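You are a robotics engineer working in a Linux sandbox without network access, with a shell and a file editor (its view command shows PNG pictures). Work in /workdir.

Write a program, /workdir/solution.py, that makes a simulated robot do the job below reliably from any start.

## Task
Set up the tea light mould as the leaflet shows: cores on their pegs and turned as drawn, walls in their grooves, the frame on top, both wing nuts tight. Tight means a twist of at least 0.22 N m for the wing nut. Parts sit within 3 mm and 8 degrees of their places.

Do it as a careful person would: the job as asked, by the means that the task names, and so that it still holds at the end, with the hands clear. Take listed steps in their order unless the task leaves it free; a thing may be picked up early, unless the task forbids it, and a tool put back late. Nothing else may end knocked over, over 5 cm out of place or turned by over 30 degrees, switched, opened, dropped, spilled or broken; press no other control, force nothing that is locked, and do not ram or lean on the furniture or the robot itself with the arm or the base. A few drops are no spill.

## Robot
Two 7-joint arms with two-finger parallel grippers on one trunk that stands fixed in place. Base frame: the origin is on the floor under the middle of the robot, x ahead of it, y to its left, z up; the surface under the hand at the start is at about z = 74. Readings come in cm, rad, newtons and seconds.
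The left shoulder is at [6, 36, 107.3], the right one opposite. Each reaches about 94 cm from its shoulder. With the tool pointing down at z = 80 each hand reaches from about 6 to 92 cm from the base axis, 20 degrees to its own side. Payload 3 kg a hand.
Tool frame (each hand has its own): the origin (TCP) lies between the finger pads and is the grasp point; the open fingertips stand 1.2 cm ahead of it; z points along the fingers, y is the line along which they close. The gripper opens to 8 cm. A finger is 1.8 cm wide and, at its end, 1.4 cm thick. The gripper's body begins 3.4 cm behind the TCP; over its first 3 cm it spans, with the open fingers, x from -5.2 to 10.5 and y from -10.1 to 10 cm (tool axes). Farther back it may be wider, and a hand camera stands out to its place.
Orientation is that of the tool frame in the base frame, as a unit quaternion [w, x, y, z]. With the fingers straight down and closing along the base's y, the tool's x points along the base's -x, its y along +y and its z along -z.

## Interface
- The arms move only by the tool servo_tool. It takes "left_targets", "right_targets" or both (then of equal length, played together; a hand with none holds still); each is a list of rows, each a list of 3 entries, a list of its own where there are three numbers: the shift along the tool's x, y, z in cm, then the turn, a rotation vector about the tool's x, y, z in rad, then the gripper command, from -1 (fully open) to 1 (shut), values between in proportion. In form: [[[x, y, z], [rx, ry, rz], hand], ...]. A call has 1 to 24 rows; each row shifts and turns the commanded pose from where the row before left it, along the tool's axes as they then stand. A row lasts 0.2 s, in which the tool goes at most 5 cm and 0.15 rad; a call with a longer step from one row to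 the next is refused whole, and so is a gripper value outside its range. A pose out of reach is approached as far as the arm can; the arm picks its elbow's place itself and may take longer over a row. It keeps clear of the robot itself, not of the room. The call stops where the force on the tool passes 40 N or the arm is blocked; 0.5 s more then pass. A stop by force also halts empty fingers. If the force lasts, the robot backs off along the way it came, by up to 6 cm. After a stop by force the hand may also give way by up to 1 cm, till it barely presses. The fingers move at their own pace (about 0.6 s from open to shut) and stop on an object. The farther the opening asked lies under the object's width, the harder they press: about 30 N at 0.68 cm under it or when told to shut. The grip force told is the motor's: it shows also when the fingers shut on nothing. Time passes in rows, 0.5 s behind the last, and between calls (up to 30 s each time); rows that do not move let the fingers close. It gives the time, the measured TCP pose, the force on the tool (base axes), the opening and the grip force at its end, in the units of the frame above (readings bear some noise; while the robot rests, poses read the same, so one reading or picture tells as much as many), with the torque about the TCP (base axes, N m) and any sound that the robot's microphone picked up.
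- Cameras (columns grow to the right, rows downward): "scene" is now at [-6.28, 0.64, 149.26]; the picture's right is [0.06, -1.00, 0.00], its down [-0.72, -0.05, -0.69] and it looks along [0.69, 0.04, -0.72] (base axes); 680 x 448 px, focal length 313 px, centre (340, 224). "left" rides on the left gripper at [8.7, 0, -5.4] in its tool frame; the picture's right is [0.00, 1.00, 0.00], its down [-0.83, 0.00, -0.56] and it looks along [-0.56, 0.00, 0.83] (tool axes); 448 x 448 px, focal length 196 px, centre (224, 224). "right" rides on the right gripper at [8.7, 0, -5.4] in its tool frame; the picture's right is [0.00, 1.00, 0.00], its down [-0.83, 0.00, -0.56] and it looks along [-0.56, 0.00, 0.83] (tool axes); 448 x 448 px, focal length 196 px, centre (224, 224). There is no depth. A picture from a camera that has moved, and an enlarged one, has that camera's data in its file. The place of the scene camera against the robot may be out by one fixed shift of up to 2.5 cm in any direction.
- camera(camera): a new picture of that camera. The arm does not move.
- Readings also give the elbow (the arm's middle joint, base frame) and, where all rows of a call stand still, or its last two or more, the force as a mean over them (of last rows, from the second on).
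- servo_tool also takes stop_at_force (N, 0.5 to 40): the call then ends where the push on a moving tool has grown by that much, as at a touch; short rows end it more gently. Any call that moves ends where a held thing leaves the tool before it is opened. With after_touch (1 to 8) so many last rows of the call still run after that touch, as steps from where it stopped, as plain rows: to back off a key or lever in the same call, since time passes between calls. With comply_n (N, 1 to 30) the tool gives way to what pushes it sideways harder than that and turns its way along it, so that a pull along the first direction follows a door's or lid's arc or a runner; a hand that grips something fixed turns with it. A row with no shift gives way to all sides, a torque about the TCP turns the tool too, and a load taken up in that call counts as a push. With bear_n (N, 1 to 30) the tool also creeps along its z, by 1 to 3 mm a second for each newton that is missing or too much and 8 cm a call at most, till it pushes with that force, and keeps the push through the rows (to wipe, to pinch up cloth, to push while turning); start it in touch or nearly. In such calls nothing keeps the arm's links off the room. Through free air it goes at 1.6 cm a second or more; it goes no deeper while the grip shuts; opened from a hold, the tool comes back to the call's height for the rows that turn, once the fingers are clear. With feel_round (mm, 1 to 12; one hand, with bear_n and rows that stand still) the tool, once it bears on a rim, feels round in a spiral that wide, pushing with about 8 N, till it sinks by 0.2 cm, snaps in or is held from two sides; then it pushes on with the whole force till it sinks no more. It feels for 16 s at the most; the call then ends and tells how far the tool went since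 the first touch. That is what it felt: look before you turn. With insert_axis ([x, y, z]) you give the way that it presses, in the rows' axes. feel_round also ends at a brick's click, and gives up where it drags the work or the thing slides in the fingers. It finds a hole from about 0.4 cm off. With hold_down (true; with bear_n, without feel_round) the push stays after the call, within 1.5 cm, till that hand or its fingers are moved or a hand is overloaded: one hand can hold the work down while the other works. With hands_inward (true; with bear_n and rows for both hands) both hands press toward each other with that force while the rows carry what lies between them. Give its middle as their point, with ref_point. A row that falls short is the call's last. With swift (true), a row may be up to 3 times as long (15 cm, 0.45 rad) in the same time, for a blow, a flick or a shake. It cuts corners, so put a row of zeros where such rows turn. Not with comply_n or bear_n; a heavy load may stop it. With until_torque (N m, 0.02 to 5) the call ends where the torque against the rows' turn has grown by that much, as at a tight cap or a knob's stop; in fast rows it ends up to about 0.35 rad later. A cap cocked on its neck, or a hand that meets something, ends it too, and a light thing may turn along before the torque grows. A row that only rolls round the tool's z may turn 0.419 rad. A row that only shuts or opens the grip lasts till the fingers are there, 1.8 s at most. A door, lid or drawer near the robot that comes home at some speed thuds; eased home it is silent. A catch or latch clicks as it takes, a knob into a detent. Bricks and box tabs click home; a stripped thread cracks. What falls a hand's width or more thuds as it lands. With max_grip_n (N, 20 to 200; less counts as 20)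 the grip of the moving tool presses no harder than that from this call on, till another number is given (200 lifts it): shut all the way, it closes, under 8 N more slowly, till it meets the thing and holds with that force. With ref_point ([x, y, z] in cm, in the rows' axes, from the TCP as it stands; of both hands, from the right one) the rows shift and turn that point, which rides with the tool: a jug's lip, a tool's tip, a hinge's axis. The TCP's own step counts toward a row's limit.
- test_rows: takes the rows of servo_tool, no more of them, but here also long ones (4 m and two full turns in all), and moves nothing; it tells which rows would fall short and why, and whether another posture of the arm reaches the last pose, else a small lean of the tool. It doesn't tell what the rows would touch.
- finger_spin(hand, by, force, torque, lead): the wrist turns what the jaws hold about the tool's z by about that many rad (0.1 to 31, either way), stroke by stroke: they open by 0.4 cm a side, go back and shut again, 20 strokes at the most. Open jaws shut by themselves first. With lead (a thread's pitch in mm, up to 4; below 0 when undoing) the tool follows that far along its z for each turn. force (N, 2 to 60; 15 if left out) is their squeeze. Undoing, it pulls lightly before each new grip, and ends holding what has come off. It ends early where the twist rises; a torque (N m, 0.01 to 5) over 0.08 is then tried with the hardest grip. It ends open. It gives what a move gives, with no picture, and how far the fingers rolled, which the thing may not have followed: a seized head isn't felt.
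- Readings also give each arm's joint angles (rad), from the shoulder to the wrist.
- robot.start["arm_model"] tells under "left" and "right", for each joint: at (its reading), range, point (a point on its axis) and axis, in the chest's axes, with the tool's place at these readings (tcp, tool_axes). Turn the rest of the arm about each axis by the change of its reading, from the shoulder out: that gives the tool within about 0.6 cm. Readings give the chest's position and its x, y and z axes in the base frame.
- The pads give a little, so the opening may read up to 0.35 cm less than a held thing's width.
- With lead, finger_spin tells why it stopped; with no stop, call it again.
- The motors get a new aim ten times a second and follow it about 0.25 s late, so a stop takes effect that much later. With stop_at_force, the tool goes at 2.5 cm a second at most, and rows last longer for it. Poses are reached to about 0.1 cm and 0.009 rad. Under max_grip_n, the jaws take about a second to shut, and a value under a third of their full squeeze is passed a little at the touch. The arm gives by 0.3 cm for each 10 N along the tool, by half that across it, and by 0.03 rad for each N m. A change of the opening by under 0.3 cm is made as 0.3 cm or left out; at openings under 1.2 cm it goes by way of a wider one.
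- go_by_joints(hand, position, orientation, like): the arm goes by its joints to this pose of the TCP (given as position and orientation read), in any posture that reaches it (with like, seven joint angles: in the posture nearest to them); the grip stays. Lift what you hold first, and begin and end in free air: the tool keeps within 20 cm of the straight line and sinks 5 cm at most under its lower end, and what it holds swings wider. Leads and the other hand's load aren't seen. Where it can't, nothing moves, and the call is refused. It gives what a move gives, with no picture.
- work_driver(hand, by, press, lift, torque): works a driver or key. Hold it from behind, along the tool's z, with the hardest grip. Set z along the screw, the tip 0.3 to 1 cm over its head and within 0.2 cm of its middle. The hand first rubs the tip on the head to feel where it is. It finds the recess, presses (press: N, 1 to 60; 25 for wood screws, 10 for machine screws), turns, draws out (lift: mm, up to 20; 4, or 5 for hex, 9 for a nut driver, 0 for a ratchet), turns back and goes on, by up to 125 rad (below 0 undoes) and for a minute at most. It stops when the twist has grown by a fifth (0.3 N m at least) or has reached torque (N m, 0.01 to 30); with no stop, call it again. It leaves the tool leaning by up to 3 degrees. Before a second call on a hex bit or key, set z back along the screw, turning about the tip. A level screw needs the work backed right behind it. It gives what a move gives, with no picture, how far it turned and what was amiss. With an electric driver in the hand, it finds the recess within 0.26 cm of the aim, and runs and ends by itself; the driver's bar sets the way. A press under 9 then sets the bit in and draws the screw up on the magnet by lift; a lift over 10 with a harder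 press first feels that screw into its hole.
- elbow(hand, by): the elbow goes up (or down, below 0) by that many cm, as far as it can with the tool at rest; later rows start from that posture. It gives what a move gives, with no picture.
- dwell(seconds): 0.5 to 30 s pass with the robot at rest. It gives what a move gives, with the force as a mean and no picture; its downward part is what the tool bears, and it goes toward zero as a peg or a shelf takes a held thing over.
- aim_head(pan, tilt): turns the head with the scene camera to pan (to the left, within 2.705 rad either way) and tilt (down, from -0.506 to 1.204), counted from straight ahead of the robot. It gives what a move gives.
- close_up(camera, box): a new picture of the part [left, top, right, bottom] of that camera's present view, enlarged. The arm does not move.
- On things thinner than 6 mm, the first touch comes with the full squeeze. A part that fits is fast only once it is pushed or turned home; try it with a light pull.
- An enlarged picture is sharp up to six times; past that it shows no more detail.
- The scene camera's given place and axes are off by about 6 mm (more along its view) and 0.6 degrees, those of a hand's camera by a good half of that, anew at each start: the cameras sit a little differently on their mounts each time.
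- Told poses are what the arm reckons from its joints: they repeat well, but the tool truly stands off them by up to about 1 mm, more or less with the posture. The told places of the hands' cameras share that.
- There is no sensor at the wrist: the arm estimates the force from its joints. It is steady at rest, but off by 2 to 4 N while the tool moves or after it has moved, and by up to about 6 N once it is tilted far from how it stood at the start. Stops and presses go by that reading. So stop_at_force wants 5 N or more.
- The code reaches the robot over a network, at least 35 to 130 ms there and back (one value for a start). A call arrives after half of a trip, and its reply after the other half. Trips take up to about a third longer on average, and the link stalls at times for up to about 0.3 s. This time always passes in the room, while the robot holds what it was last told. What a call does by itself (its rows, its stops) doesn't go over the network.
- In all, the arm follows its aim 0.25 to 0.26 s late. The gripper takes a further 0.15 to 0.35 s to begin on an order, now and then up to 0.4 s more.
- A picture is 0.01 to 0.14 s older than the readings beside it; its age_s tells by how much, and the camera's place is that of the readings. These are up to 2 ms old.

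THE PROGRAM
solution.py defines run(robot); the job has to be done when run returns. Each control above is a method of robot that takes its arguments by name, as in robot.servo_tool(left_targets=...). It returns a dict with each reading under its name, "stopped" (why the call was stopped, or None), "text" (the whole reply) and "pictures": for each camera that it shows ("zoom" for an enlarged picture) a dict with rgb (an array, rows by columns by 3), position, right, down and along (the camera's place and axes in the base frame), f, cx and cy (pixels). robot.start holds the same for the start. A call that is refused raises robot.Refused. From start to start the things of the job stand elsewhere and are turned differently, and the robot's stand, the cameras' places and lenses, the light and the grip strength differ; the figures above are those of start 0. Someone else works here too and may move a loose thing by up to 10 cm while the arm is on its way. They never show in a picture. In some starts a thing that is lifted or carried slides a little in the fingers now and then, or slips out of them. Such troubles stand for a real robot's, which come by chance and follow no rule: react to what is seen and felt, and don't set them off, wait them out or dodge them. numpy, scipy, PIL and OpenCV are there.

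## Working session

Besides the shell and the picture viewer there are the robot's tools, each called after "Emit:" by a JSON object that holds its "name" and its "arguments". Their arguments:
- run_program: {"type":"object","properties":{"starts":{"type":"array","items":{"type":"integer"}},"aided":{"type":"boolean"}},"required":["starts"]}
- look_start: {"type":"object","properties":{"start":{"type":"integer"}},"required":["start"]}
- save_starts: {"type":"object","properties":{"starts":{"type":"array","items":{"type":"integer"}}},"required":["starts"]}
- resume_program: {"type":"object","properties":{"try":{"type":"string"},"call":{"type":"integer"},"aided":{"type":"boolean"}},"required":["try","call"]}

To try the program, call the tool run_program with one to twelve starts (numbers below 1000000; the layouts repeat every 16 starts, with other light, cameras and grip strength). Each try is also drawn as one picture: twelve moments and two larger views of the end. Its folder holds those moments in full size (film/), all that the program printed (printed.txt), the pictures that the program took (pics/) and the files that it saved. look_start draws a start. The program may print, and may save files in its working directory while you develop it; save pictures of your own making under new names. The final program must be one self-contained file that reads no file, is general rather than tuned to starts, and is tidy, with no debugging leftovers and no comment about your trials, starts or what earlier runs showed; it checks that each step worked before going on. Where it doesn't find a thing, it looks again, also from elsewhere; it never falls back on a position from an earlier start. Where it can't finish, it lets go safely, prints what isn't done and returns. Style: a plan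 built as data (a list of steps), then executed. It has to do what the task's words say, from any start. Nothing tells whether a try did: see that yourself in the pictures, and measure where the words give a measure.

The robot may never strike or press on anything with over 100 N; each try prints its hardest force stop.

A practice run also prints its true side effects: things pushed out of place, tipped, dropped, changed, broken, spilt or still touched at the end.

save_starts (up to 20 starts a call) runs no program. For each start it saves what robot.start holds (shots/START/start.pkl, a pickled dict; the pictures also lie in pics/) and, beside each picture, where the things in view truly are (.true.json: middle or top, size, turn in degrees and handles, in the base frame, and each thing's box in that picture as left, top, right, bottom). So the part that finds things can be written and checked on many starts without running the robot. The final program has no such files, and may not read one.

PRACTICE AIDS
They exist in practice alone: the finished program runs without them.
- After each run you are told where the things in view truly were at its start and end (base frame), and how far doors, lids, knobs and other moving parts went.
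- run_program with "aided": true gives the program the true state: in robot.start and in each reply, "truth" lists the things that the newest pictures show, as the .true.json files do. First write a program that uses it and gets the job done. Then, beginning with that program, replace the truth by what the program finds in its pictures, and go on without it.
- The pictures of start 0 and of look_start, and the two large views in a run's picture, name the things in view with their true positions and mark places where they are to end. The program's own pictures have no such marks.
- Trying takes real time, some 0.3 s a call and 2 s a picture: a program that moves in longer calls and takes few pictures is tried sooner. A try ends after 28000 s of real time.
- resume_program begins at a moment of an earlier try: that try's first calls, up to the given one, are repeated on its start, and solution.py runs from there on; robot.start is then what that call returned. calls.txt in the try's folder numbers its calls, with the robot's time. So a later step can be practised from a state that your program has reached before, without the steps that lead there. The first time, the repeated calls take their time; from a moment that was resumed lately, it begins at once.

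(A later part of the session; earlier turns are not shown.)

```bash
cd /workdir; ls; wc -l src/*; cat src/f_planner.py
```

```text
_sol.py
build.py
cat_im.py
corr3.pkl
d1.py
d2.py
d3.py
d4.py
dev.py
dev_cp.py
dev_ik.py
dev_nut.py
dev_run.py
dev_x.py
dims.py
dv.py
final_v1.py
lib0.py
log.txt
mkcp.py
mont.py
off.py
pics
runs
shots
solution.py
src
src_bak39
start0
sub.py
summ.sh
t1.py
t_as.py
t_bias.py
t_bias2.py
t_cal.py
t_cal2.py
t_cal3.py
t_dims.py
t_dims2.py
t_g.py
t_h.py
t_ho.py
t_ik.py
t_loc.py
t_n.py
t_p.py
t_plan.py
t_push.py
t_r.py
t_rest.py
t_route.py
t_scan.py
t_show.py
t_slip.py
t_stripe.py
t_survey.py
t_w.py
t_w2.py
tab.py
vt.py
   218 src/a_geometry.py
   255 src/b_parts.py
   415 src/c_vision.py
   221 src/d_world.py
   250 src/e_arm.py
   434 src/f_planner.py
   614 src/g_job.py
   141 src/y_plan.py
  2548 total
# ---------------------------------------------------------------- planning

SAFE_HEIGHT = BOARD_TOP + 5.4
PICK_SLACK, RELEASE_SLACK = 1.0, 0.6
REGRASP_COST = 5.0
LEANS = (0, 0.25, -0.25, 0.5, -0.5)
PUSH, PUSH_LEAD = 3.5, 0.8


def tilt(tools):
    return np.arccos(np.clip(-tools[..., 2, 2], -1, 1))


def way_out(tool):
    """The direction nearest to up in which open jaws slide off what lies between them."""
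    return unit(Z - tool[:3, 1] * tool[2, 1])


def headed(heading, pitch=0.0):
    """The tool pointing down, turned about the vertical, and pitched so that its camera rises."""
    return turn(np.multiply.outer(heading, Z)) @ turn(np.multiply.outer(pitch, Y)) @ DOWN


def crossing(arm, A, B, back):
    """Poses from A to B that bow back towards the robot, turning as an even move of the joints would."""
    a, b = arm.track(between(arm.aim, A, 6, 1))[-1], arm.solve(B[None], margin=0)[0][0]

    def turns(count):
        return arm.forward(np.linspace(a, b, count))[0][:, :3, :3]

    angle = np.linalg.norm(turn_vector(turns(9)[1:] @ np.swapaxes(turns(9)[:-1], 1, 2)), axis=1).sum()
    count = int(2 + max((np.linalg.norm((B - A)[:3, 3]) + 2 * abs(back)) / 4.2, angle / 0.09))
    s = np.linspace(0, 1, count)[:, None]
    way = pose(A[:3, 3] + s * (B - A)[:3, 3] - back * np.sin(np.pi * s) ** 0.5 * X, turns(count))
    return [*way[1:-1], B]


def least_cost(offers):
    return min(costs.min() for _, _, costs in offers.values())


class Move:
    """An arm takes a thing by a grasp and puts it at a pose, which may be its seat."""

    def __init__(self, cost=np.inf, arm=None, grasp=None, width=None, to=None, home=False):
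        self.cost, self.arm, self.grasp, self.width, self.to, self.home = cost, arm, grasp, width, to, home

    def __lt__(self, other):
        return self.cost < other.cost

    def __bool__(self):
        return self.arm is not None


class Planner:
    """Chooses grasps, places, viewpoints and ways that keep the arms clear of what is known."""

    def __init__(self, world, arms):
        self.world, self.arms = world, arms

    def other(self, arm):
        return self.arms[arm is self.arms[0]]

    def parking(self, arm):
        return pose((46, max(40 * arm.sign, self.world.wall_y + 17), 112), DOWN)

    def obstacles(self, arm, but=(), parked=True):
        """Points on the known things and on the other arm, parked or as it stands."""
        other = self.other(arm)
        rest = self.parking(other)
        skin = other.skin(rest, other.solve(rest[None])[0][0]) if parked else other.skin()
        held = [arm.load.thing] if arm.load else []
        return np.vstack([self.world.points(held + list(but)), skin])

    def room(self, solid, poses, points, most):
        hull = solid.skin if solid is FINGER else solid.corners
        room = np.minimum(self.world.headroom(apply(poses, hull)).min(-1), most)
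        room[room > 0] = np.minimum(room[room > 0], solid.room(poses[room > 0], points, most))
        return room

    def link_room(self, arm, q, points):
        balls = arm.links(q)
        gaps = np.minimum(cKDTree(points).query(balls, distance_upper_bound=15)[0], self.world.headroom(balls))
        return (gaps - LINKS[:, 2]).min(-1)

    def ease(self, arm, tools, gaps, points, most_tilt=1.0):
        """A cost for the hand at each pose, infinite where it cannot stand."""
        cost = 2.5 * tilt(tools) + 4 * np.abs(tools[:, 2, 1])
        cost += 0.08 * np.maximum(0, -arm.sign * tools[:, 1, 3])
        gaps = np.minimum(np.broadcast_to(gaps, len(tools)), FULL_GAP)
        k = np.flatnonzero((tilt(tools) < most_tilt) & (np.abs(tools[:, 2, 1]) < 0.72))
        for solid, poses, least, ample in [(FINGER, T, 0.08, 0.5) for T in finger_poses(tools, gaps)] + [
                (PALM, tools, 0.25, 1.5)]:
            room = self.room(solid, poses[k], points, ample)
            cost[k] += 2.5 * ((ample - room) / (ample - least)) ** 2
            k = k[room > least]
        result = np.full(len(tools), np.inf)
        if len(k):
            q, reached = arm.solve(tools[k])
            room = self.link_room(arm, q, points)
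            reached &= arm.solve(shifted(tools[k], 5 * Z))[1]
            cost[k] += arm.strain(q) + 0.5 * np.maximum(0, 4 - room)
            result[k] = np.where(reached & (room > 0.5), cost[k], np.inf)
        return result

    # ------------------------------------------------------------ ways

    def clearance(self, arm, tools, points):
        """How far the hand and its load stay from the points, and how low they reach."""
        gaps = [arm.gap] if arm.load else [arm.gap, arm.opening]
        bodies = [(PALM, tools)] + [(FINGER, T) for gap in gaps for T in finger_poses(tools, gap)]
        if arm.load:
            bodies.append((arm.load.thing.kind.solid, tools @ inverse(arm.load.grasp)))
        room = np.min([self.room(solid, poses, points, 2.0) for solid, poses in bodies], axis=0)
        return room, np.min([apply(poses, solid.corners)[..., 2].min(-1) for solid, poses in bodies], axis=0)

    def raised(self, arm, tool):
        """The pose straight above at which the hand and its load may travel."""
        tools = shifted(tool, np.outer(np.arange(0, 18, 0.5), Z))
        room, lowest = self.clearance(arm, tools, self.obstacles(arm, parked=False))
        return tools[np.argmax(np.minimum(room, 1.2) - 10 * (lowest < SAFE_HEIGHT))]

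    def route(self, arm, goal):
        """Poses that lead clear of everything to the goal or, if that is too low, to above it; or None."""
        points = self.obstacles(arm, parked=False)
        ends = np.array([arm.aim, self.raised(arm, goal)])
        need = min(1.0, self.clearance(arm, ends, points)[0].min() - 0.1)
        link_need = min(0.0, self.link_room(arm, arm.joints[None], points)[0] - 0.3)
        heights = ends[:, 2, 3]
        tops = [0] + [heights.max() + rise for rise in (0, 2, 4.5, 8, 14, 22)]
        for top, back in sorted(itertools.product(tops, (0, 7, -7, 15, -15)),
                                key=lambda c: max(c[0], tops[1]) + 0.5 * abs(c[1])):
            A, B = shifted(ends, np.outer(np.maximum(top - heights, 0), Z))
            path = [ends[0], *between(ends[0], A, 4, 1), *crossing(arm, A, B, back), *between(B, ends[1], 4, 1)]
            halves = [nudged(P, difference(Q, P) / 2) for P, Q in zip(path, path[1:])]
            room, lowest = self.clearance(arm, np.array(path + halves), points)
            if room.min() > need and lowest.min() > min(SAFE_HEIGHT, lowest[0]) - 0.5:
                q = arm.track(path)
                free = arm.slack(q).min() > min(0.03, arm.slack(q[0]).min() - 0.01)
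                free &= np.abs(np.diff(q, axis=0)).max() < 0.6
                if free and self.link_room(arm, q, points).min() > link_need and arm.can_follow(path):
                    return [T for T, before in zip(path[1:], path) if not np.allclose(T, before)]
        return None

    def detour(self, arm, attempt):
        """A way to a pose from which the arm moves more freely: nearer its shoulder, higher, or parked."""
        if attempt % 2:
            return self.route(arm, shifted(arm.aim, 8 * Z) if attempt == 1 else self.parking(arm)) or []
        inward = unit((arm.points[0] - arm.aim[:3, 3]) * (1, 1, 0))
        reach = np.linalg.norm((arm.points[0] - arm.aim[:3, 3])[:2])
        tools = shifted(arm.aim, np.outer(np.linspace(0, np.clip(reach - 55, -8, 8), 6), inward))
        room = self.clearance(arm, tools, self.obstacles(arm, parked=False))[0]
        return [tools[-1]] if room.min() > min(1.0, room[0] - 0.1) else []

    def viewpoints(self, arm, thing, count, least=15.0):
        """The cost of, and the tool poses for, views of a thing from directions well apart."""
        near = max(least, 1.45 * thing.kind.solid.radius)
        heading, pitch, distance = np.array(list(itertools.product(
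            np.arange(16) * np.pi / 8, (0.35, 0, -0.3), (near, 1.25 * near, 1.7 * near)))).T
        R = headed(heading, pitch)
        eyes = thing.middle - distance[:, None] * (R @ CAMERA[:3, 2])
        tools = pose(eyes - R @ CAMERA[:3, 3], R)
        points = self.obstacles(arm)
        cost = self.ease(arm, tools, FULL_GAP, points) - 2 * tilt(tools) + 4 * (distance / near - 1)
        room, lowest = self.clearance(arm, tools, points)
        cost[(room < 1.5) | (lowest < SAFE_HEIGHT)] = np.inf
        skin = thing.skin[::9]
        for k in np.flatnonzero(np.isfinite(cost)):
            cost[k] += 10 * np.mean(~in_sight(eyes[k], skin, self.world.bodies([thing] + self.world.placed)))
        sights, roll = unit(eyes - thing.middle), arm.solve(tools)[0][:, 6]
        cost += CHANCE.uniform(0, 0.5, len(cost))
        total, chosen, last = 0, [], arm.joints[6]
        for _ in range(count):
            price = cost + 0.5 * np.abs(roll - last)
            k = price.argmin()
            if np.isfinite(price[k]):
                chosen.append(tools[k])
            total, last = total + price[k], roll[k]
            cost = cost + 25 * np.maximum(0, 0.8 - np.arccos(np.clip(sights @ sights[k], -1, 1))) ** 2 / 0.8
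        return total, chosen

    def showings(self, arm):
        """Pairs of tool poses in which the other hand's camera sees the underside of the load, low over the board."""
        viewer, pairs = self.other(arm), []
        lean = turn(-arm.sign * 1.0 * X) @ turn(np.outer(np.arange(12) * np.pi / 6, Z))
        R = turn(arm.sign * np.outer((0.6, 0.75, 0.9), X)) @ headed(arm.sign * np.pi / 2)
        for x, y, z in itertools.product((-10, -3, 4), (0, 10, 20), (87, 90, 94, 100)):
            spot = np.array([self.world.board.middle[0] + x, arm.sign * y, z])
            shows = pose(spot, lean) @ arm.load.grasp
            points = self.obstacles(arm)
            cost = self.ease(arm, shows, arm.gap, points, 1.6) - 3 * shows[:, 2, 0]
            room, lowest = self.clearance(arm, shows, points)
            cost[(room < 1.9) | (lowest < SAFE_HEIGHT)] = np.inf
            show = shows[cost.argmin()]
            looks = pose(spot - R @ (20 * CAMERA[:3, 2] + CAMERA[:3, 3]), R)
            points = np.vstack([self.world.points(), arm.skin(show, arm.solve(show[None])[0][0])])
            price = self.ease(viewer, looks, FULL_GAP, points, 1.6) - 4 * tilt(looks)
            room, lowest = self.clearance(viewer, looks, points)
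            price[(room < 1.9) | (lowest < SAFE_HEIGHT)] = np.inf
            pairs.append((cost.min() + price.min() + 0.4 * (z - x), show, looks[price.argmin()]))
        return [pair[1:] for pair in sorted(pairs, key=lambda p: p[0])[:3] if np.isfinite(pair[0])]

    # ------------------------------------------------------------ grasps and places

    def offers(self, thing, doubt=0.0, gone=(), come=()):
        """For each arm (grasps, widths, costs) to take the thing, with some others gone or come."""
        kind, offers = thing.kind, {}
        holds = list(zip(kind.grasps, kind.widths, kind.costs))
        if kind is NUT and thing.pose[2, 2] < 0.7:
            holds += tip_pinches(thing.pose)
        grasps, widths, costs = (np.array(v) for v in zip(*holds))
        for arm in self.arms:
            points = np.vstack([self.obstacles(arm, [thing, *gone])] + [t.skin for t in come])
            cost = costs + self.ease(arm, thing.pose @ grasps, widths + PICK_SLACK, points)
            offers[arm] = grasps, widths, cost + doubt * CHANCE.random(len(cost))
        return offers

    def releases(self, arm, thing, poses, grasps, gaps, most_tilt=1.0):
        """The ease of each grasp (columns) at each pose of the thing (rows)."""
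        tools = (poses[:, None] @ grasps).reshape(-1, 4, 4)
        cost = self.ease(arm, tools, np.tile(gaps, len(poses)), self.obstacles(arm, [thing]), most_tilt)
        return cost.reshape(len(poses), len(grasps))

    def seatings(self, arm, thing, step, grasps, widths):
        """For each grasp the least cost of letting the thing go in its seat, and its pose then."""
        seat = self.world.seat(step)
        poses = np.array([shifted(seat @ T, short * Z) for T in step.turns for short in step.shortfalls])
        cost = self.releases(arm, thing, poses, grasps, widths + RELEASE_SLACK, step.most_tilt)
        tools = poses[:, None] @ grasps
        cost += 3 * tilt(tools) + 3 * np.tile(step.shortfalls, len(step.turns))[:, None]
        cost += 12 * (widths > step.best_width)
        cost[np.linalg.norm((tools - seat)[..., :2, 3], axis=-1) > step.most_offset] = np.inf
        return cost.min(0), poses[cost.argmin(0)]

    def free_spots(self, thing, count):
        """Places on the board with room about them, not far out of the thing's way."""
        world, size = self.world, thing.kind.solid.radius
        spots = apply(world.board.pose, lattice(39, 15, 0, step=3))
        room = cKDTree(world.points([thing])[:, :2]).query(spots[:, :2])[0]
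        detour = sum(np.linalg.norm(spots - t.middle, axis=1) for t in (thing, world.base))
        score = np.minimum(room, size + 9) + 3 * np.minimum(world.inset(spots), 6) - 0.08 * detour
        chosen = []
        for _ in range(count):
            chosen.append(spots[score.argmax()])
            score[np.linalg.norm(spots - chosen[-1], axis=1) < 10] = -np.inf
        return chosen

    def above_floor(self, at, grasps, gaps):
        """How freely each grasp stays off the board with the thing at the pose: 0 to 1, or less."""
        tools = at @ grasps
        fingers = [apply(T, FINGER.corners)[..., 2].min(-1) for T in finger_poses(tools, gaps)]
        palm = apply(tools, PALM.corners)[..., 2].min(-1)
        room = np.minimum((np.min(fingers, axis=0) - BOARD_TOP - 0.08) / 0.4, (palm - BOARD_TOP - 0.25) / 1.2)
        return np.where(tilt(tools) < 1, np.minimum(room, 1), -1)

    def leans(self, kind, at, grasps, gaps, angles):
        """For each grasp the first lean about its jaws that keeps the hand off the board, and its cost.

        A lean is a pose in the axes of the thing at rest, from which it falls back when let go.
        """
        pivot, jaws = apply(at, kind.pivot), (at @ grasps)[:, :3, 1]
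        leans, costs = np.tile(np.eye(4), (len(grasps), 1, 1)), np.full(len(grasps), np.inf)
        for angle in angles:
            near, far = (kind.lying(turn(a * jaws) @ at[:3, :3], *pivot[:2], BOARD_TOP) for a in (angle, 2 * angle))
            rise = apply(near, kind.pivot)[:, 2]
            k = (rise < np.minimum(apply(far, kind.pivot)[:, 2] + 0.01, pivot[2] + 0.8)) & np.isinf(costs)
            k &= self.above_floor(near, grasps, gaps) > 0
            leans[k], costs[k] = inverse(at) @ near[k], 12 * abs(angle)
        return leans, costs

    def cheapest(self, thing, poses, offers, slack, angles=(0,)):
        """For each pose of the thing, all with the same side up, the cheapest offer that suits it."""
        moves = [Move() for _ in poses]
        for arm, (grasps, widths, costs) in offers.items():
            leans, price = self.leans(thing.kind, poses[0], grasps, widths + slack, angles)
            held, costs = leans @ grasps, costs + price
            tools, room = poses[0] @ held, self.above_floor(poses[0], held, widths + slack)
            order = np.argsort(costs + 2.5 * tilt(tools) + 2.5 * (1 - room) ** 2)
            order = order[np.isfinite(costs[order])]
            k = order[np.unique(tools[order, :3, 0].round(1), axis=0, return_index=True)[1]]
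            k = order[np.isin(order, k)][:14]
            if len(k):
                cost = self.releases(arm, thing, poses, held[k], widths[k] + slack) + costs[k]
                moves = [min(move, Move(least, arm, grasps[j], widths[j], at @ leans[j]))
                         for move, least, j, at in zip(moves, cost.min(1), k[cost.argmin(1)], poses)]
        return moves

    def rightings(self, thing, poses, offers):
        """Like cheapest, for a nut: let go near upright it drops onto its foot, else it comes nearer."""
        moves, slack = [Move() for _ in poses], RELEASE_SLACK
        pitches = headed(0.0, np.arange(-0.7, 1.12, 0.05))
        for arm, (grasps, widths, costs) in offers.items():
            ways = []
            for k in np.argsort(costs)[:min(80, np.isfinite(costs).sum())]:
                leaning = NUT.lying(pitches @ grasps[k, :3, :3].T, 0, 0, 0)
                tools = leaning @ grasps[k]
                fingers = apply(finger_poses(tools, widths[k] + slack)[0], FINGER.corners)[..., 2].min(-1)
                drop = np.maximum(0, 0.4 - np.minimum(apply(tools, PALM.corners)[..., 2].min(-1), fingers + 0.25))
                lean = np.arccos(np.clip(leaning[:, 2, 2], -1, 1))
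                price = np.where((lean < 0.6) & (drop < 0.15), 10 * lean ** 2, 10 + 6 * lean) + 8 * drop
                for j in np.argsort(price + 2 * tilt(tools))[:3:2]:
                    ways.append((price[j] + costs[k], k, shifted(leaning[j], drop[j] * Z)))
            for price, k, leaning in sorted(ways, key=lambda way: way[0])[:12]:
                cost = price + self.releases(arm, thing, poses @ leaning, grasps[[k]], widths[[k]] + slack, 1.15)
                moves = [min(move, Move(c, arm, grasps[k], widths[k], at @ leaning))
                         for move, c, at in zip(moves, cost[:, 0], poses)]
        return moves

    def stops(self, thing, spots, finishes):
        """For each side that may be up: poses on the spots, and what it costs to go on from there."""
        kind, world, stops = thing.kind, self.world, []
        for rest in kind.set_downs:
            turns = turn(np.outer(np.arange(12) * np.pi / 6, Z)) @ rest
            poses = np.vstack([kind.lying(turns, *spot[:2], BOARD_TOP) for spot in spots])
            inside = world.inset(apply(poses, kind.solid.corners)).min(-1) > 0.5
            poses = poses[inside & (kind.solid.room(poses, world.points([thing])) > 1.5)]
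            if len(poses):
                cost = np.array([move.cost for move in self.cheapest(thing, poses, finishes, PICK_SLACK)])
                if np.isfinite(cost).any():
                    k = np.isfinite(cost)
                    stops.append((poses[k], cost[k] + REGRASP_COST + 2 * kind.upset(rest)))
        return stops

    def leading_to(self, thing, stops):
        """For each arm and grasp, the cost of finishing by way of one of the stops."""
        kind, gaps = thing.kind, thing.kind.widths + RELEASE_SLACK
        totals = {arm: np.full(len(gaps), np.inf) for arm in self.arms}
        for poses, onward in stops:
            leans, price = self.leans(kind, poses[0], kind.grasps, gaps, LEANS)
            k = np.flatnonzero(np.isfinite(price))
            for arm, total in totals.items():
                some = CHANCE.permutation(len(poses))[:16]
                cost = self.releases(arm, thing, poses[some], leans[k] @ kind.grasps[k], gaps[k])
                total[k] = np.minimum(total[k], price[k] + (cost + onward[some, None]).min(0))
        return {arm: (kind.grasps, kind.widths, total + kind.costs) for arm, total in totals.items()}

    def put_away(self, thing, offers):
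        """The cheapest move that lowers the thing on a free spot with the tool upright, however it then lies."""
        kind, best = thing.kind, Move()
        for arm, (grasps, widths, costs) in offers.items():
            k = costs.argmin()
            turns = headed(np.arange(12) * np.pi / 6) @ grasps[k, :3, :3].T
            poses = np.vstack([kind.lying(turns, *spot[:2], BOARD_TOP) for spot in self.free_spots(thing, 8)])
            poses = shifted(poses, max(0, BOARD_TOP + 1.4 - (poses[0] @ grasps[k])[2, 3]) * Z)
            cost = costs[k] + self.releases(arm, thing, poses, grasps[[k]], widths[[k]] + RELEASE_SLACK)[:, 0]
            cost += 5 * (3 - kind.solid.room(poses, self.world.points([thing])))
            best = min(best, Move(cost.min(), arm, grasps[k], widths[k], poses[cost.argmin()]))
        return best

    def takeover(self, arm, thing, grasp, width):
        """The best grasp by which the other hand can take a wall from this one and stand it up.

        The move's pose is where the two hands meet, each leaning away from the other.
        """
        taker, kind, best = self.other(arm), thing.kind, Move()
        turns = np.vstack([turn(np.outer(np.arange(8) * np.pi / 4, Z)) @ turn(roll * X)
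                           for roll in np.radians((45, 135, 225, 315))])
        poses = np.vstack([pose((x, 0, 93), turns) @ pose(-kind.pivot) for x in (46, 54)])
        cost = self.releases(arm, thing, poses, grasp[None], [width + PICK_SLACK])[:, 0]
        upright = np.abs(kind.grasps[:, 2, 2]) > 0.99
        grasps, widths, costs = kind.grasps[upright], kind.widths[upright], kind.costs[upright]
        for k in np.argsort(cost)[:min(8, np.isfinite(cost).sum())]:
            tool = poses[k] @ grasp
            points = np.vstack([self.world.points([thing]), arm.skin(tool, arm.solve(tool[None])[0][0])])
            price = cost[k] + costs + self.ease(taker, poses[k] @ grasps, widths + 2 * PICK_SLACK, points)
            j = price.argmin()
            best = min(best, Move(price[j], taker, grasps[j], widths[j], poses[k]))
        return best

    def for_takeover(self, thing, offers):
        """The offer that suits best for passing a wall on to the other hand."""
        best = Move()
        for arm, (grasps, widths, costs) in offers.items() if thing.kind is WALL else ():
            for k in np.argsort(costs)[:min(16, np.isfinite(costs).sum())]:
                cost = costs[k] + self.takeover(arm, thing, grasps[k], widths[k]).cost
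                best = min(best, Move(cost, arm, grasps[k], widths[k]))
        return best

    def push(self, thing, doubt):
        """The push with shut fingers, from behind or on its top, that best frees a thing no grasp can take.

        The move's grasp is the tool's pose on the thing before, and its pose is the thing's after.
        """
        world, kind, best = self.world, thing.kind, Move()
        skin, middle = thing.skin, thing.middle
        tips = np.arange(skin[:, 2].min() + 0.15, skin[:, 2].max() - 0.25, 0.15)[:12]
        crown = skin[np.argmax(skin[:, 2] - 0.3 * np.linalg.norm((skin - middle)[:, :2], axis=1))]
        for heading in np.arange(12) * np.pi / 6:
            way = turn(heading * Z) @ X
            after = Thing(kind, shifted(thing.pose, PUSH * way))
            meets = [np.diff(kind.solid.room(np.array([thing.pose, after.pose]), world.points(but), 0.5))[0] < -0.1
                     for but in (world.loose, [thing])]
            if (meets[0] or world.sunk(thing, after.pose) > world.sunk(thing, thing.pose) + 0.1
                    or world.near_table_edge(after.middle)):
                continue
            gain = min(least_cost(self.offers(after, gone=[thing])), 40) - min(world.on_mould(after), 9)
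            gain += 15 * meets[1] + doubt * CHANCE.random() + np.r_[3 * (tips - skin[:, 2].min()), 10]
            rear = ((skin[np.abs((skin - middle) @ np.cross(Z, way)) < 1.6] - middle) @ way).min()
            for arm, quarter, pitch in itertools.product(self.arms, range(4), (0, 0.45, -0.45)):
                R = headed(heading + quarter * np.pi / 2, pitch)
                behind = (middle + way * (rear - np.abs(FINGER.pieces[0] @ (way @ R)).max())) * (1, 1, 0)
                spots = np.vstack([behind + np.outer(tips, Z), crown + PUSH_LEAD * way - 0.4 * Z])
                tools = pose(spots - (FINGER.pieces[0] @ R[2]).min() * Z, R)
                cost = gain + np.max([self.ease(arm, shifted(tools, far * way), 0, self.obstacles(arm, [thing]))
                                      for far in (-PUSH_LEAD, PUSH / 2, PUSH)], axis=0)
                best = min(best, Move(cost.min(), arm, inverse(thing.pose) @ tools[cost.argmin()], 0, after.pose))
        return best

    def next_move(self, thing, step, offers, aside=False):
        """The move into the seat or else to a place from which the seat is best reached."""
        kind, best = thing.kind, Move()
        for arm, (grasps, widths, costs) in offers.items():
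            k = np.flatnonzero(np.isfinite(costs))
            if len(k) and not aside:
                cost, poses = self.seatings(arm, thing, step, grasps[k], widths[k])
                j = np.argmin(cost + costs[k])
                best = min(best, Move(cost[j] + costs[k[j]], arm, grasps[k[j]], widths[k[j]], poses[j], True))
        if best.cost < REGRASP_COST + 4 or least_cost(offers) == np.inf:
            return best
        finishes = {arm: (kind.grasps, kind.widths,
                          kind.costs + self.seatings(arm, thing, step, kind.grasps, kind.widths)[0])
                    for arm in self.arms}
        for spot_count in (5, 8, 8):
            stops = self.stops(thing, self.free_spots(thing, spot_count), finishes)
            for poses, onward in stops:
                moves = (self.rightings(thing, poses, offers) if kind is NUT
                         else self.cheapest(thing, poses, offers, RELEASE_SLACK, LEANS))
                for move, cost in zip(moves, onward):
                    move.cost += cost
                    best = min(best, move)
            if np.isfinite(best.cost):
                break
            finishes = self.leading_to(thing, stops)
        return best
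```

```bash
cd /workdir; cat src/d_world.py; cat off.py; cat t_push.py
```

```text
# ---------------------------------------------------------------- what stands where

ON_BOARD = spread(1, 0.01, 0.002, 0.3)


class World:
    """The board, the leaflet, the side wall, the mould's base and the parts, as last seen."""

    def __init__(self):
        self.board = self.leaflet = self.base = None
        self.wall_y = -np.inf
        self.loose, self.placed, self.not_found = [], [], []

    def things(self, but=()):
        known = [self.leaflet, self.base] + self.placed + self.loose
        return [t for t in known if t is not None and t not in but]

    def bodies(self, but=()):
        return [t.body for t in self.things(but)]

    def points(self, but=()):
        return np.vstack([t.skin for t in self.things(but)])

    def seat(self, step):
        """Where a step's part belongs; for a cross wall, as the grooved walls stand."""
        seat = self.base.pose @ step.place
        walls = [t.pose for t in self.placed if t.kind is WALL]
        if step.kind is CROSS and len(walls) == 2:
            grooves = np.array([(x, 0.2, 4.5) for x in (-9, -3, 3, 9)])
            ends = [min(apply(at, grooves), key=lambda p: np.linalg.norm(p - seat[:3, 3])) for at in walls]
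            ends = sorted(apply(inverse(seat), np.array(ends)) * (1, 1, 0), key=lambda p: p[1])
            seat = seat @ pose(np.mean(ends, axis=0), swing(Y, ends[1] - ends[0]))
        return seat

    def on_mould(self, thing):
        """How far a loose thing lies off the base, seen from above."""
        return BASE.plain.distance(apply(inverse(self.base.pose), thing.skin) * (1, 1, 0) + Z).min()

    def move_base(self, at):
        """Sets the base's pose, and takes along what is mounted on it."""
        for thing in self.placed:
            thing.pose = at @ inverse(self.base.pose) @ thing.pose
        self.base.pose = at

    def inset(self, points):
        """How far within the board's rim the points lie, seen from above."""
        local = apply(inverse(self.board.pose), points)
        return (BOARD.solid.high[:2] - np.abs(local[..., :2])).min(-1)

    def near_table_edge(self, point):
        return apply(inverse(self.board.pose), point)[1] < BOARD.solid.low[1] - 2

    def floor(self, points, grow=0.0):
        return np.where(self.inset(points) > -grow, BOARD_TOP, TABLE_TOP)

    def headroom(self, points):
        """How far the points stay from the table, the board and the side wall."""
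        board = np.maximum(points[..., 2] - BOARD_TOP, -self.inset(points))
        return np.minimum(np.minimum(board, points[..., 2] - TABLE_TOP), points[..., 1] - self.wall_y)

    def find_board(self, views):
        spots = lattice(45, 70, 0, step=1.0) + (60, 0, BOARD_TOP)
        purple = sum(v.sample(v.mask("purple"), spots).astype(int) for v in views)
        purple = (purple > 0.5 * sum(v.shows(spots).astype(int) for v in views)).reshape(91, 141)
        _, labels, sizes, _ = cv2.connectedComponentsWithStats(purple.astype(np.uint8))
        if len(sizes) < 2 or sizes[1:, 4].max() < 600:
            return False
        spots = spots[labels.ravel() == 1 + sizes[1:, 4].argmax(), :2]
        (x, y), (a, b), angle = cv2.minAreaRect(spots.astype(np.float32))
        heading = (np.radians(angle + 90 * (a < b)) % np.pi) - np.pi
        at = pose((x, y, TABLE_TOP), turn(heading * Z))
        self.board = Thing(BOARD, fit(BOARD.solid, at, views, spread(3, 0.01, 0.001, 0.1), (2, 1, 0.6)))
        self.leaflet = Thing(LEAFLET, self.board.pose @ pose(36 * Y))
        return True

    def find_side_wall(self, views):
        """The table ends at a wall on the right, where its wood gives way to grey."""
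        y = np.arange(self.board.middle[1] - 42, -100, -0.5)
        wood, seen = 0, 0
        for x in self.board.middle[0] + np.arange(-12, 13, 4):
            line = np.c_[np.full(len(y), x), y, np.full(len(y), TABLE_TOP)]
            for view in views:
                shown = view.shows(line) & view.clear(line)
                seen, wood = seen + shown, wood + (shown & view.sample(view.mask("wood"), line))
        self.wall_y = y[np.argmax(np.cumsum(wood - 0.5 * seen))] + 1.0

    def find_leaflet(self, views):
        turns = turn(np.outer(np.radians(np.arange(-40, 41, 4)), Z)) @ self.board.pose[:3, :3]
        behind = apply(self.board.pose, 36 * Y)
        slopes = [outline_slopes(v, "grey", self.things([self.leaflet]), behind, 1.2)[:1] for v in views]
        poses, offsets = LEAFLET.lying(turns, *behind[:2], TABLE_TOP), lattice(14, 30, 0, step=1.0)
        scores = sweep(LEAFLET.solid, poses, offsets, views, slopes, count=120)
        self.leaflet = Thing(LEAFLET, best_poses(LEAFLET, poses, offsets, scores, 1)[0][0])

    def floors(self, spot, size):
        """The heights at which a thing of the size may lie about a spot: table, board or mould."""
        floors = {float(self.floor(spot, grow)) for grow in (-3, 3)}
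        if self.base and BASE.plain.distance(apply(inverse(self.base.pose), spot) * (1, 1, 0)) < 2 + 0.4 * size:
            top = max([BOARD_TOP + 2.5] + [t.skin[:, 2].max() for t in self.placed if t.kind is not NUT])
            floors |= set(np.arange(BOARD_TOP + 0.75, top + 0.4, 0.75))
        return np.array(sorted(floors))

    def rest_search(self, kind, spot, half, step, views, slopes, count):
        """The best outlines of a thing that lies level about a spot, with their scores."""
        poses = kind.lying(resting_turns(kind, 1.5 * step), *spot[:2], 0)
        lifts = np.outer(self.floors(spot, kind.solid.radius), Z)
        offsets = (lattice(half, half, 0, step=step) + lifts[:, None]).reshape(-1, 3)
        return best_poses(kind, poses, offsets, sweep(kind.plain, poses, offsets, views, slopes, 32), count)

    def outlines(self, kind, views, slopes, margin):
        """Poses at which wide views show an outline like the kind's, the clearest first."""
        spots = apply(self.board.pose, lattice(41 + margin, 17 + margin, 0, step=0.7) + 1.5 * Z)
        spots = spots[spots[:, 1] > self.wall_y + 2]
        if self.base:
            spots = np.vstack([spots, apply(self.base.pose, lattice(14, 6, 2.8, step=0.7) + 4.5 * Z)])
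        rims = sum(v.sample(np.abs(sum(s)[1:-1, 1:-1]) > 0.4, spots).astype(int)
                   for v, s in zip(views, slopes))
        seen = sum(v.shows(spots).astype(int) for v in views)
        inward = circle(min(kind.solid.high[:2]), 8)[:, None]
        tiles = np.unique(np.round((spots[rims > 0.3 * seen, :2] + inward).reshape(-1, 2) / 6), axis=0)
        found = []
        for x, y in 6 * tiles:
            spot = np.array([x, y, BOARD_TOP])
            showing = [(v, s) for v, s in zip(views, slopes) if v.shows(spot, -30)]
            if showing:
                found += self.rest_search(kind, spot, 3, 0.4 if kind is NUT else 0.5, *zip(*showing), 1)
        return [at for at, score in sorted(found, key=lambda f: -f[1]) if score > 0.25]

    def merit(self, kind, at, views, slopes):
        """How well wide views bear out a thing at the pose; less on the mould or where none was found."""
        others, skin = self.bodies(), apply(at, kind.plain.skin)
        shown = sum(np.mean(v.shows(skin) & v.clear(skin, others)) for v in views)
        rims = sweep(kind.plain, at[None], np.zeros((1, 3)), views, slopes)[0, 0]
        misses = sum(t.kind is kind and np.linalg.norm(t.middle - apply(at, kind.pivot)) < 2.5
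                     for t in self.not_found)
        misses += self.base is not None and self.on_mould(Thing(kind, at)) < 0
        return Match(kind, at, views, others).edges * rims / (shown + 0.8) * 0.6 ** misses

    def scan(self, kind, count, views, margin, before=()):
        """Up to so many things of the kind that wide views show and the known ones leave unexplained.

        One of those that were there before is kept if it is found where it was.
        """
        slopes = [outline_slopes(v, kind.colour, self.things(), self.board.middle, 0.45) for v in views]
        found = [(1.5 * self.merit(kind, t.pose, views, slopes), t) for t in before]
        for at in self.outlines(kind, views, slopes, margin):
            new = all(mismatch(kind, at, t.pose) > 1.2 for _, t in found)
            if len(found) < 2 * count + 10 and new and self.vacant(kind, at, []):
                at = fit(kind.plain, at, views, spread(1, 0.1, 0.01, 1), (0.6, 0.45, 0.3), self.bodies())
                found.append((self.merit(kind, at, views, slopes), Thing(kind, at)))
        things = []
        for merit, thing in sorted(found, key=lambda f: -f[0]):
            if merit > 0.03 and len(things) < count and self.vacant(kind, thing.pose, things):
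                things.append(thing)
        return things

    def locate(self, thing, views):
        """The best match for a thing about where it was: as it was, lying level, or lying anyhow."""
        kind, known, near = thing.kind, self.things([thing]), thing.middle
        others, long = self.bodies([thing]), kind.solid.radius > 5
        step, free = 0.4 if long else 0.25, spread(2, 1, 0.5, 1)

        def best(poses):
            matches = [refined(kind, at, views, others, free) for at in poses]
            return max(matches, key=lambda m: m.score - max(0, self.sunk(thing, m.pose) - 0.25))

        def slopes(cell):
            return [outline_slopes(v, kind.colour, known, near, cell) for v in views]

        starts = [at for at, _ in self.rest_search(kind, near, 3, step, views, slopes(step), 4)]
        match = best([thing.pose] + starts)
        if match.score < 0.62 or self.sunk(thing, match.pose) > 0.25:
            starts.append(match.pose)
            for width, count, cell in ((3.0, 1500, 0.7), (1.2, 800, 0.4), (0.4, 400, 0.25)):
                cell *= 1.4 if long else 1
                poses = np.vstack([starts] + [jostled(kind, at, width, count // len(starts)) for at in starts])
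                offsets = lattice(*[(1 + (width > 2)) * cell] * 3, step=cell)
                scores = sweep(kind.plain, poses, offsets, views, slopes(cell))
                starts = [at for at, _ in best_poses(kind, poses, offsets, scores, 10)]
            match = best([match.pose] + starts)
        match = best_variant(kind, match.pose, views, others, thing.pose)
        match = polished(kind, refined(kind, match.pose, views, others, free, 0.17), views, others, free)
        hover = self.headroom(apply(match.pose, kind.solid.corners)).min()
        for at, weights in ((self.laid(kind, match.pose), ON_BOARD),
                            (shifted(match.pose, -hover * Z), spread(1, 0.01, 0.1, 0.1))):
            if mismatch(kind, at, match.pose) < 0.45:
                resting = refined(kind, at, views, others, weights, 0.17)
                if resting.edges > match.edges - 0.06:
                    return resting
        return match

    def locate_fitted(self, step, thing, views):
        """The best match for a part in its place; for a nut, at any heading and height on its stud."""
        stud, others = self.seat(step)[:2, 3], self.bodies([thing])
        if step.kind is not NUT:
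            weights = spread(0.2, 0.2, 0.03, 0.02)
            return polished(step.kind, tracked(step.kind, thing.pose, views, others, weights), views, others, weights)
        starts = [pose(np.r_[stud, BOARD_TOP + FRAME_TOP + height], turn(k * np.pi / 6 * Z))
                  for height in (0.1, 0.6) for k in range(6)]
        matches = [refined(NUT, at, views, others, spread(0.04, 0.3, 0.02, 0.5)) for at in starts]
        return max(matches, key=lambda m: m.edges)

    def sunk(self, thing, at):
        """How deep a thing at the pose would stand in the table, the board or the mould."""
        skin = apply(at, thing.kind.solid.skin)
        solids = [t.body for t in [self.base] + self.placed if t is not thing]
        return -min([self.headroom(skin).min()] + [s.distance(apply(inverse(T), skin)).min() for s, T in solids])

    def laid(self, kind, at):
        """The nearest pose in which the kind lies level on the board or the table."""
        ups = np.array([v[:3, :3] @ R[2] for R in kind.rests for v in kind.alike]) @ at[:3, :3].T
        up, pivot = ups[ups[:, 2].argmax()], apply(at, kind.pivot)
        return kind.lying(swing(up, Z) @ at[:3, :3], *pivot[:2], self.floor(pivot))

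    def vacant(self, kind, at, more):
        """Whether a thing of the kind could lie there beside those known."""
        pivot = apply(at, kind.pivot)
        points = np.vstack([t.skin for t in self.things() + more])
        at = shifted(at, np.outer((0, 0.8), Z))
        twins = [t for t in self.things() + more if t.kind is kind and np.linalg.norm(t.middle - pivot) < 1.8]
        return not twins and kind.solid.room(at, points).max() > -0.4
import build, pickle, numpy as np, glob, json, sys, time, os
src=open('/workdir/_sol.py').read()
exec(src)
_d=open('/workdir/dev.py').read()
exec(_d[_d.index('_KINDS = '):])
from PIL import Image
np.set_printoptions(precision=2,suppress=True,linewidth=200)
def note(*a): print(*a)
class _R: pass
def job_at(f):
    d=pickle.load(open(f,'rb')); return _restore(_R(),d)
def unslim(vs):
    out=[]
    for d in vs:
        v=View.__new__(View); v.__dict__.update(d); v.rgb=v.rgb.astype(np.float32); v.bodies=[(globals()[s],T) for s,T in v.bodies]; v.drawn={}; out.append(v)
    return out
def shot(f):
    d=pickle.load(open(f,'rb')); W=World(); _load_world(W,d['world']); return _KINDS[d['kind']],d['at'],unslim(d['views']),W
def overlay(kind,at,views,others=()):
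    ims=[]
    for v in views:
        im=v.rgb.astype(np.uint8).copy(); e=Edges(v,kind.solid,at,0.1,others); uv=v.project(e.p)[0]
        for (a,b),s in zip(uv,e.support): cv2.circle(im,(int(a*16),int(b*16)),14,(0,255,0) if s>.5 else (255,0,0),-1,cv2.LINE_AA,4)
        ims.append(cv2.resize(im,(448,448)))
    return np.hstack(ims)
exec(open("off.py").read())
for f,k in (('runs/034_start20/cp662.pkl',NUT),('runs/034_start28/cp639.pkl',WALL)):
    j=job_at(f); W=j.world; P=j.planner
    t=[t for t in W.loose if t.kind is k][0]
    for _ in range(4):
        t0=time.time(); m=P.push(t,0); B=inverse(W.base.pose)
        if not m: print('none'); break
        print(apply(B,t.middle), m.cost, m.arm.side, 'tcp', (B@t.pose@m.grasp)[:3,3], 'x', (B@t.pose@m.grasp)[:3,0], 'way', (B@m.to-B@t.pose)[:3,3], '%.1fs'%(time.time()-t0))
        t.pose=W.laid(k,m.to); print('  then', least_cost(P.offers(t)))
        if least_cost(P.offers(t))<np.inf: break
j=job_at('runs/034_start20/cp73.pkl'); print([(t.kind.name,j.hemmed_in(t)) for t in j.world.loose])
```

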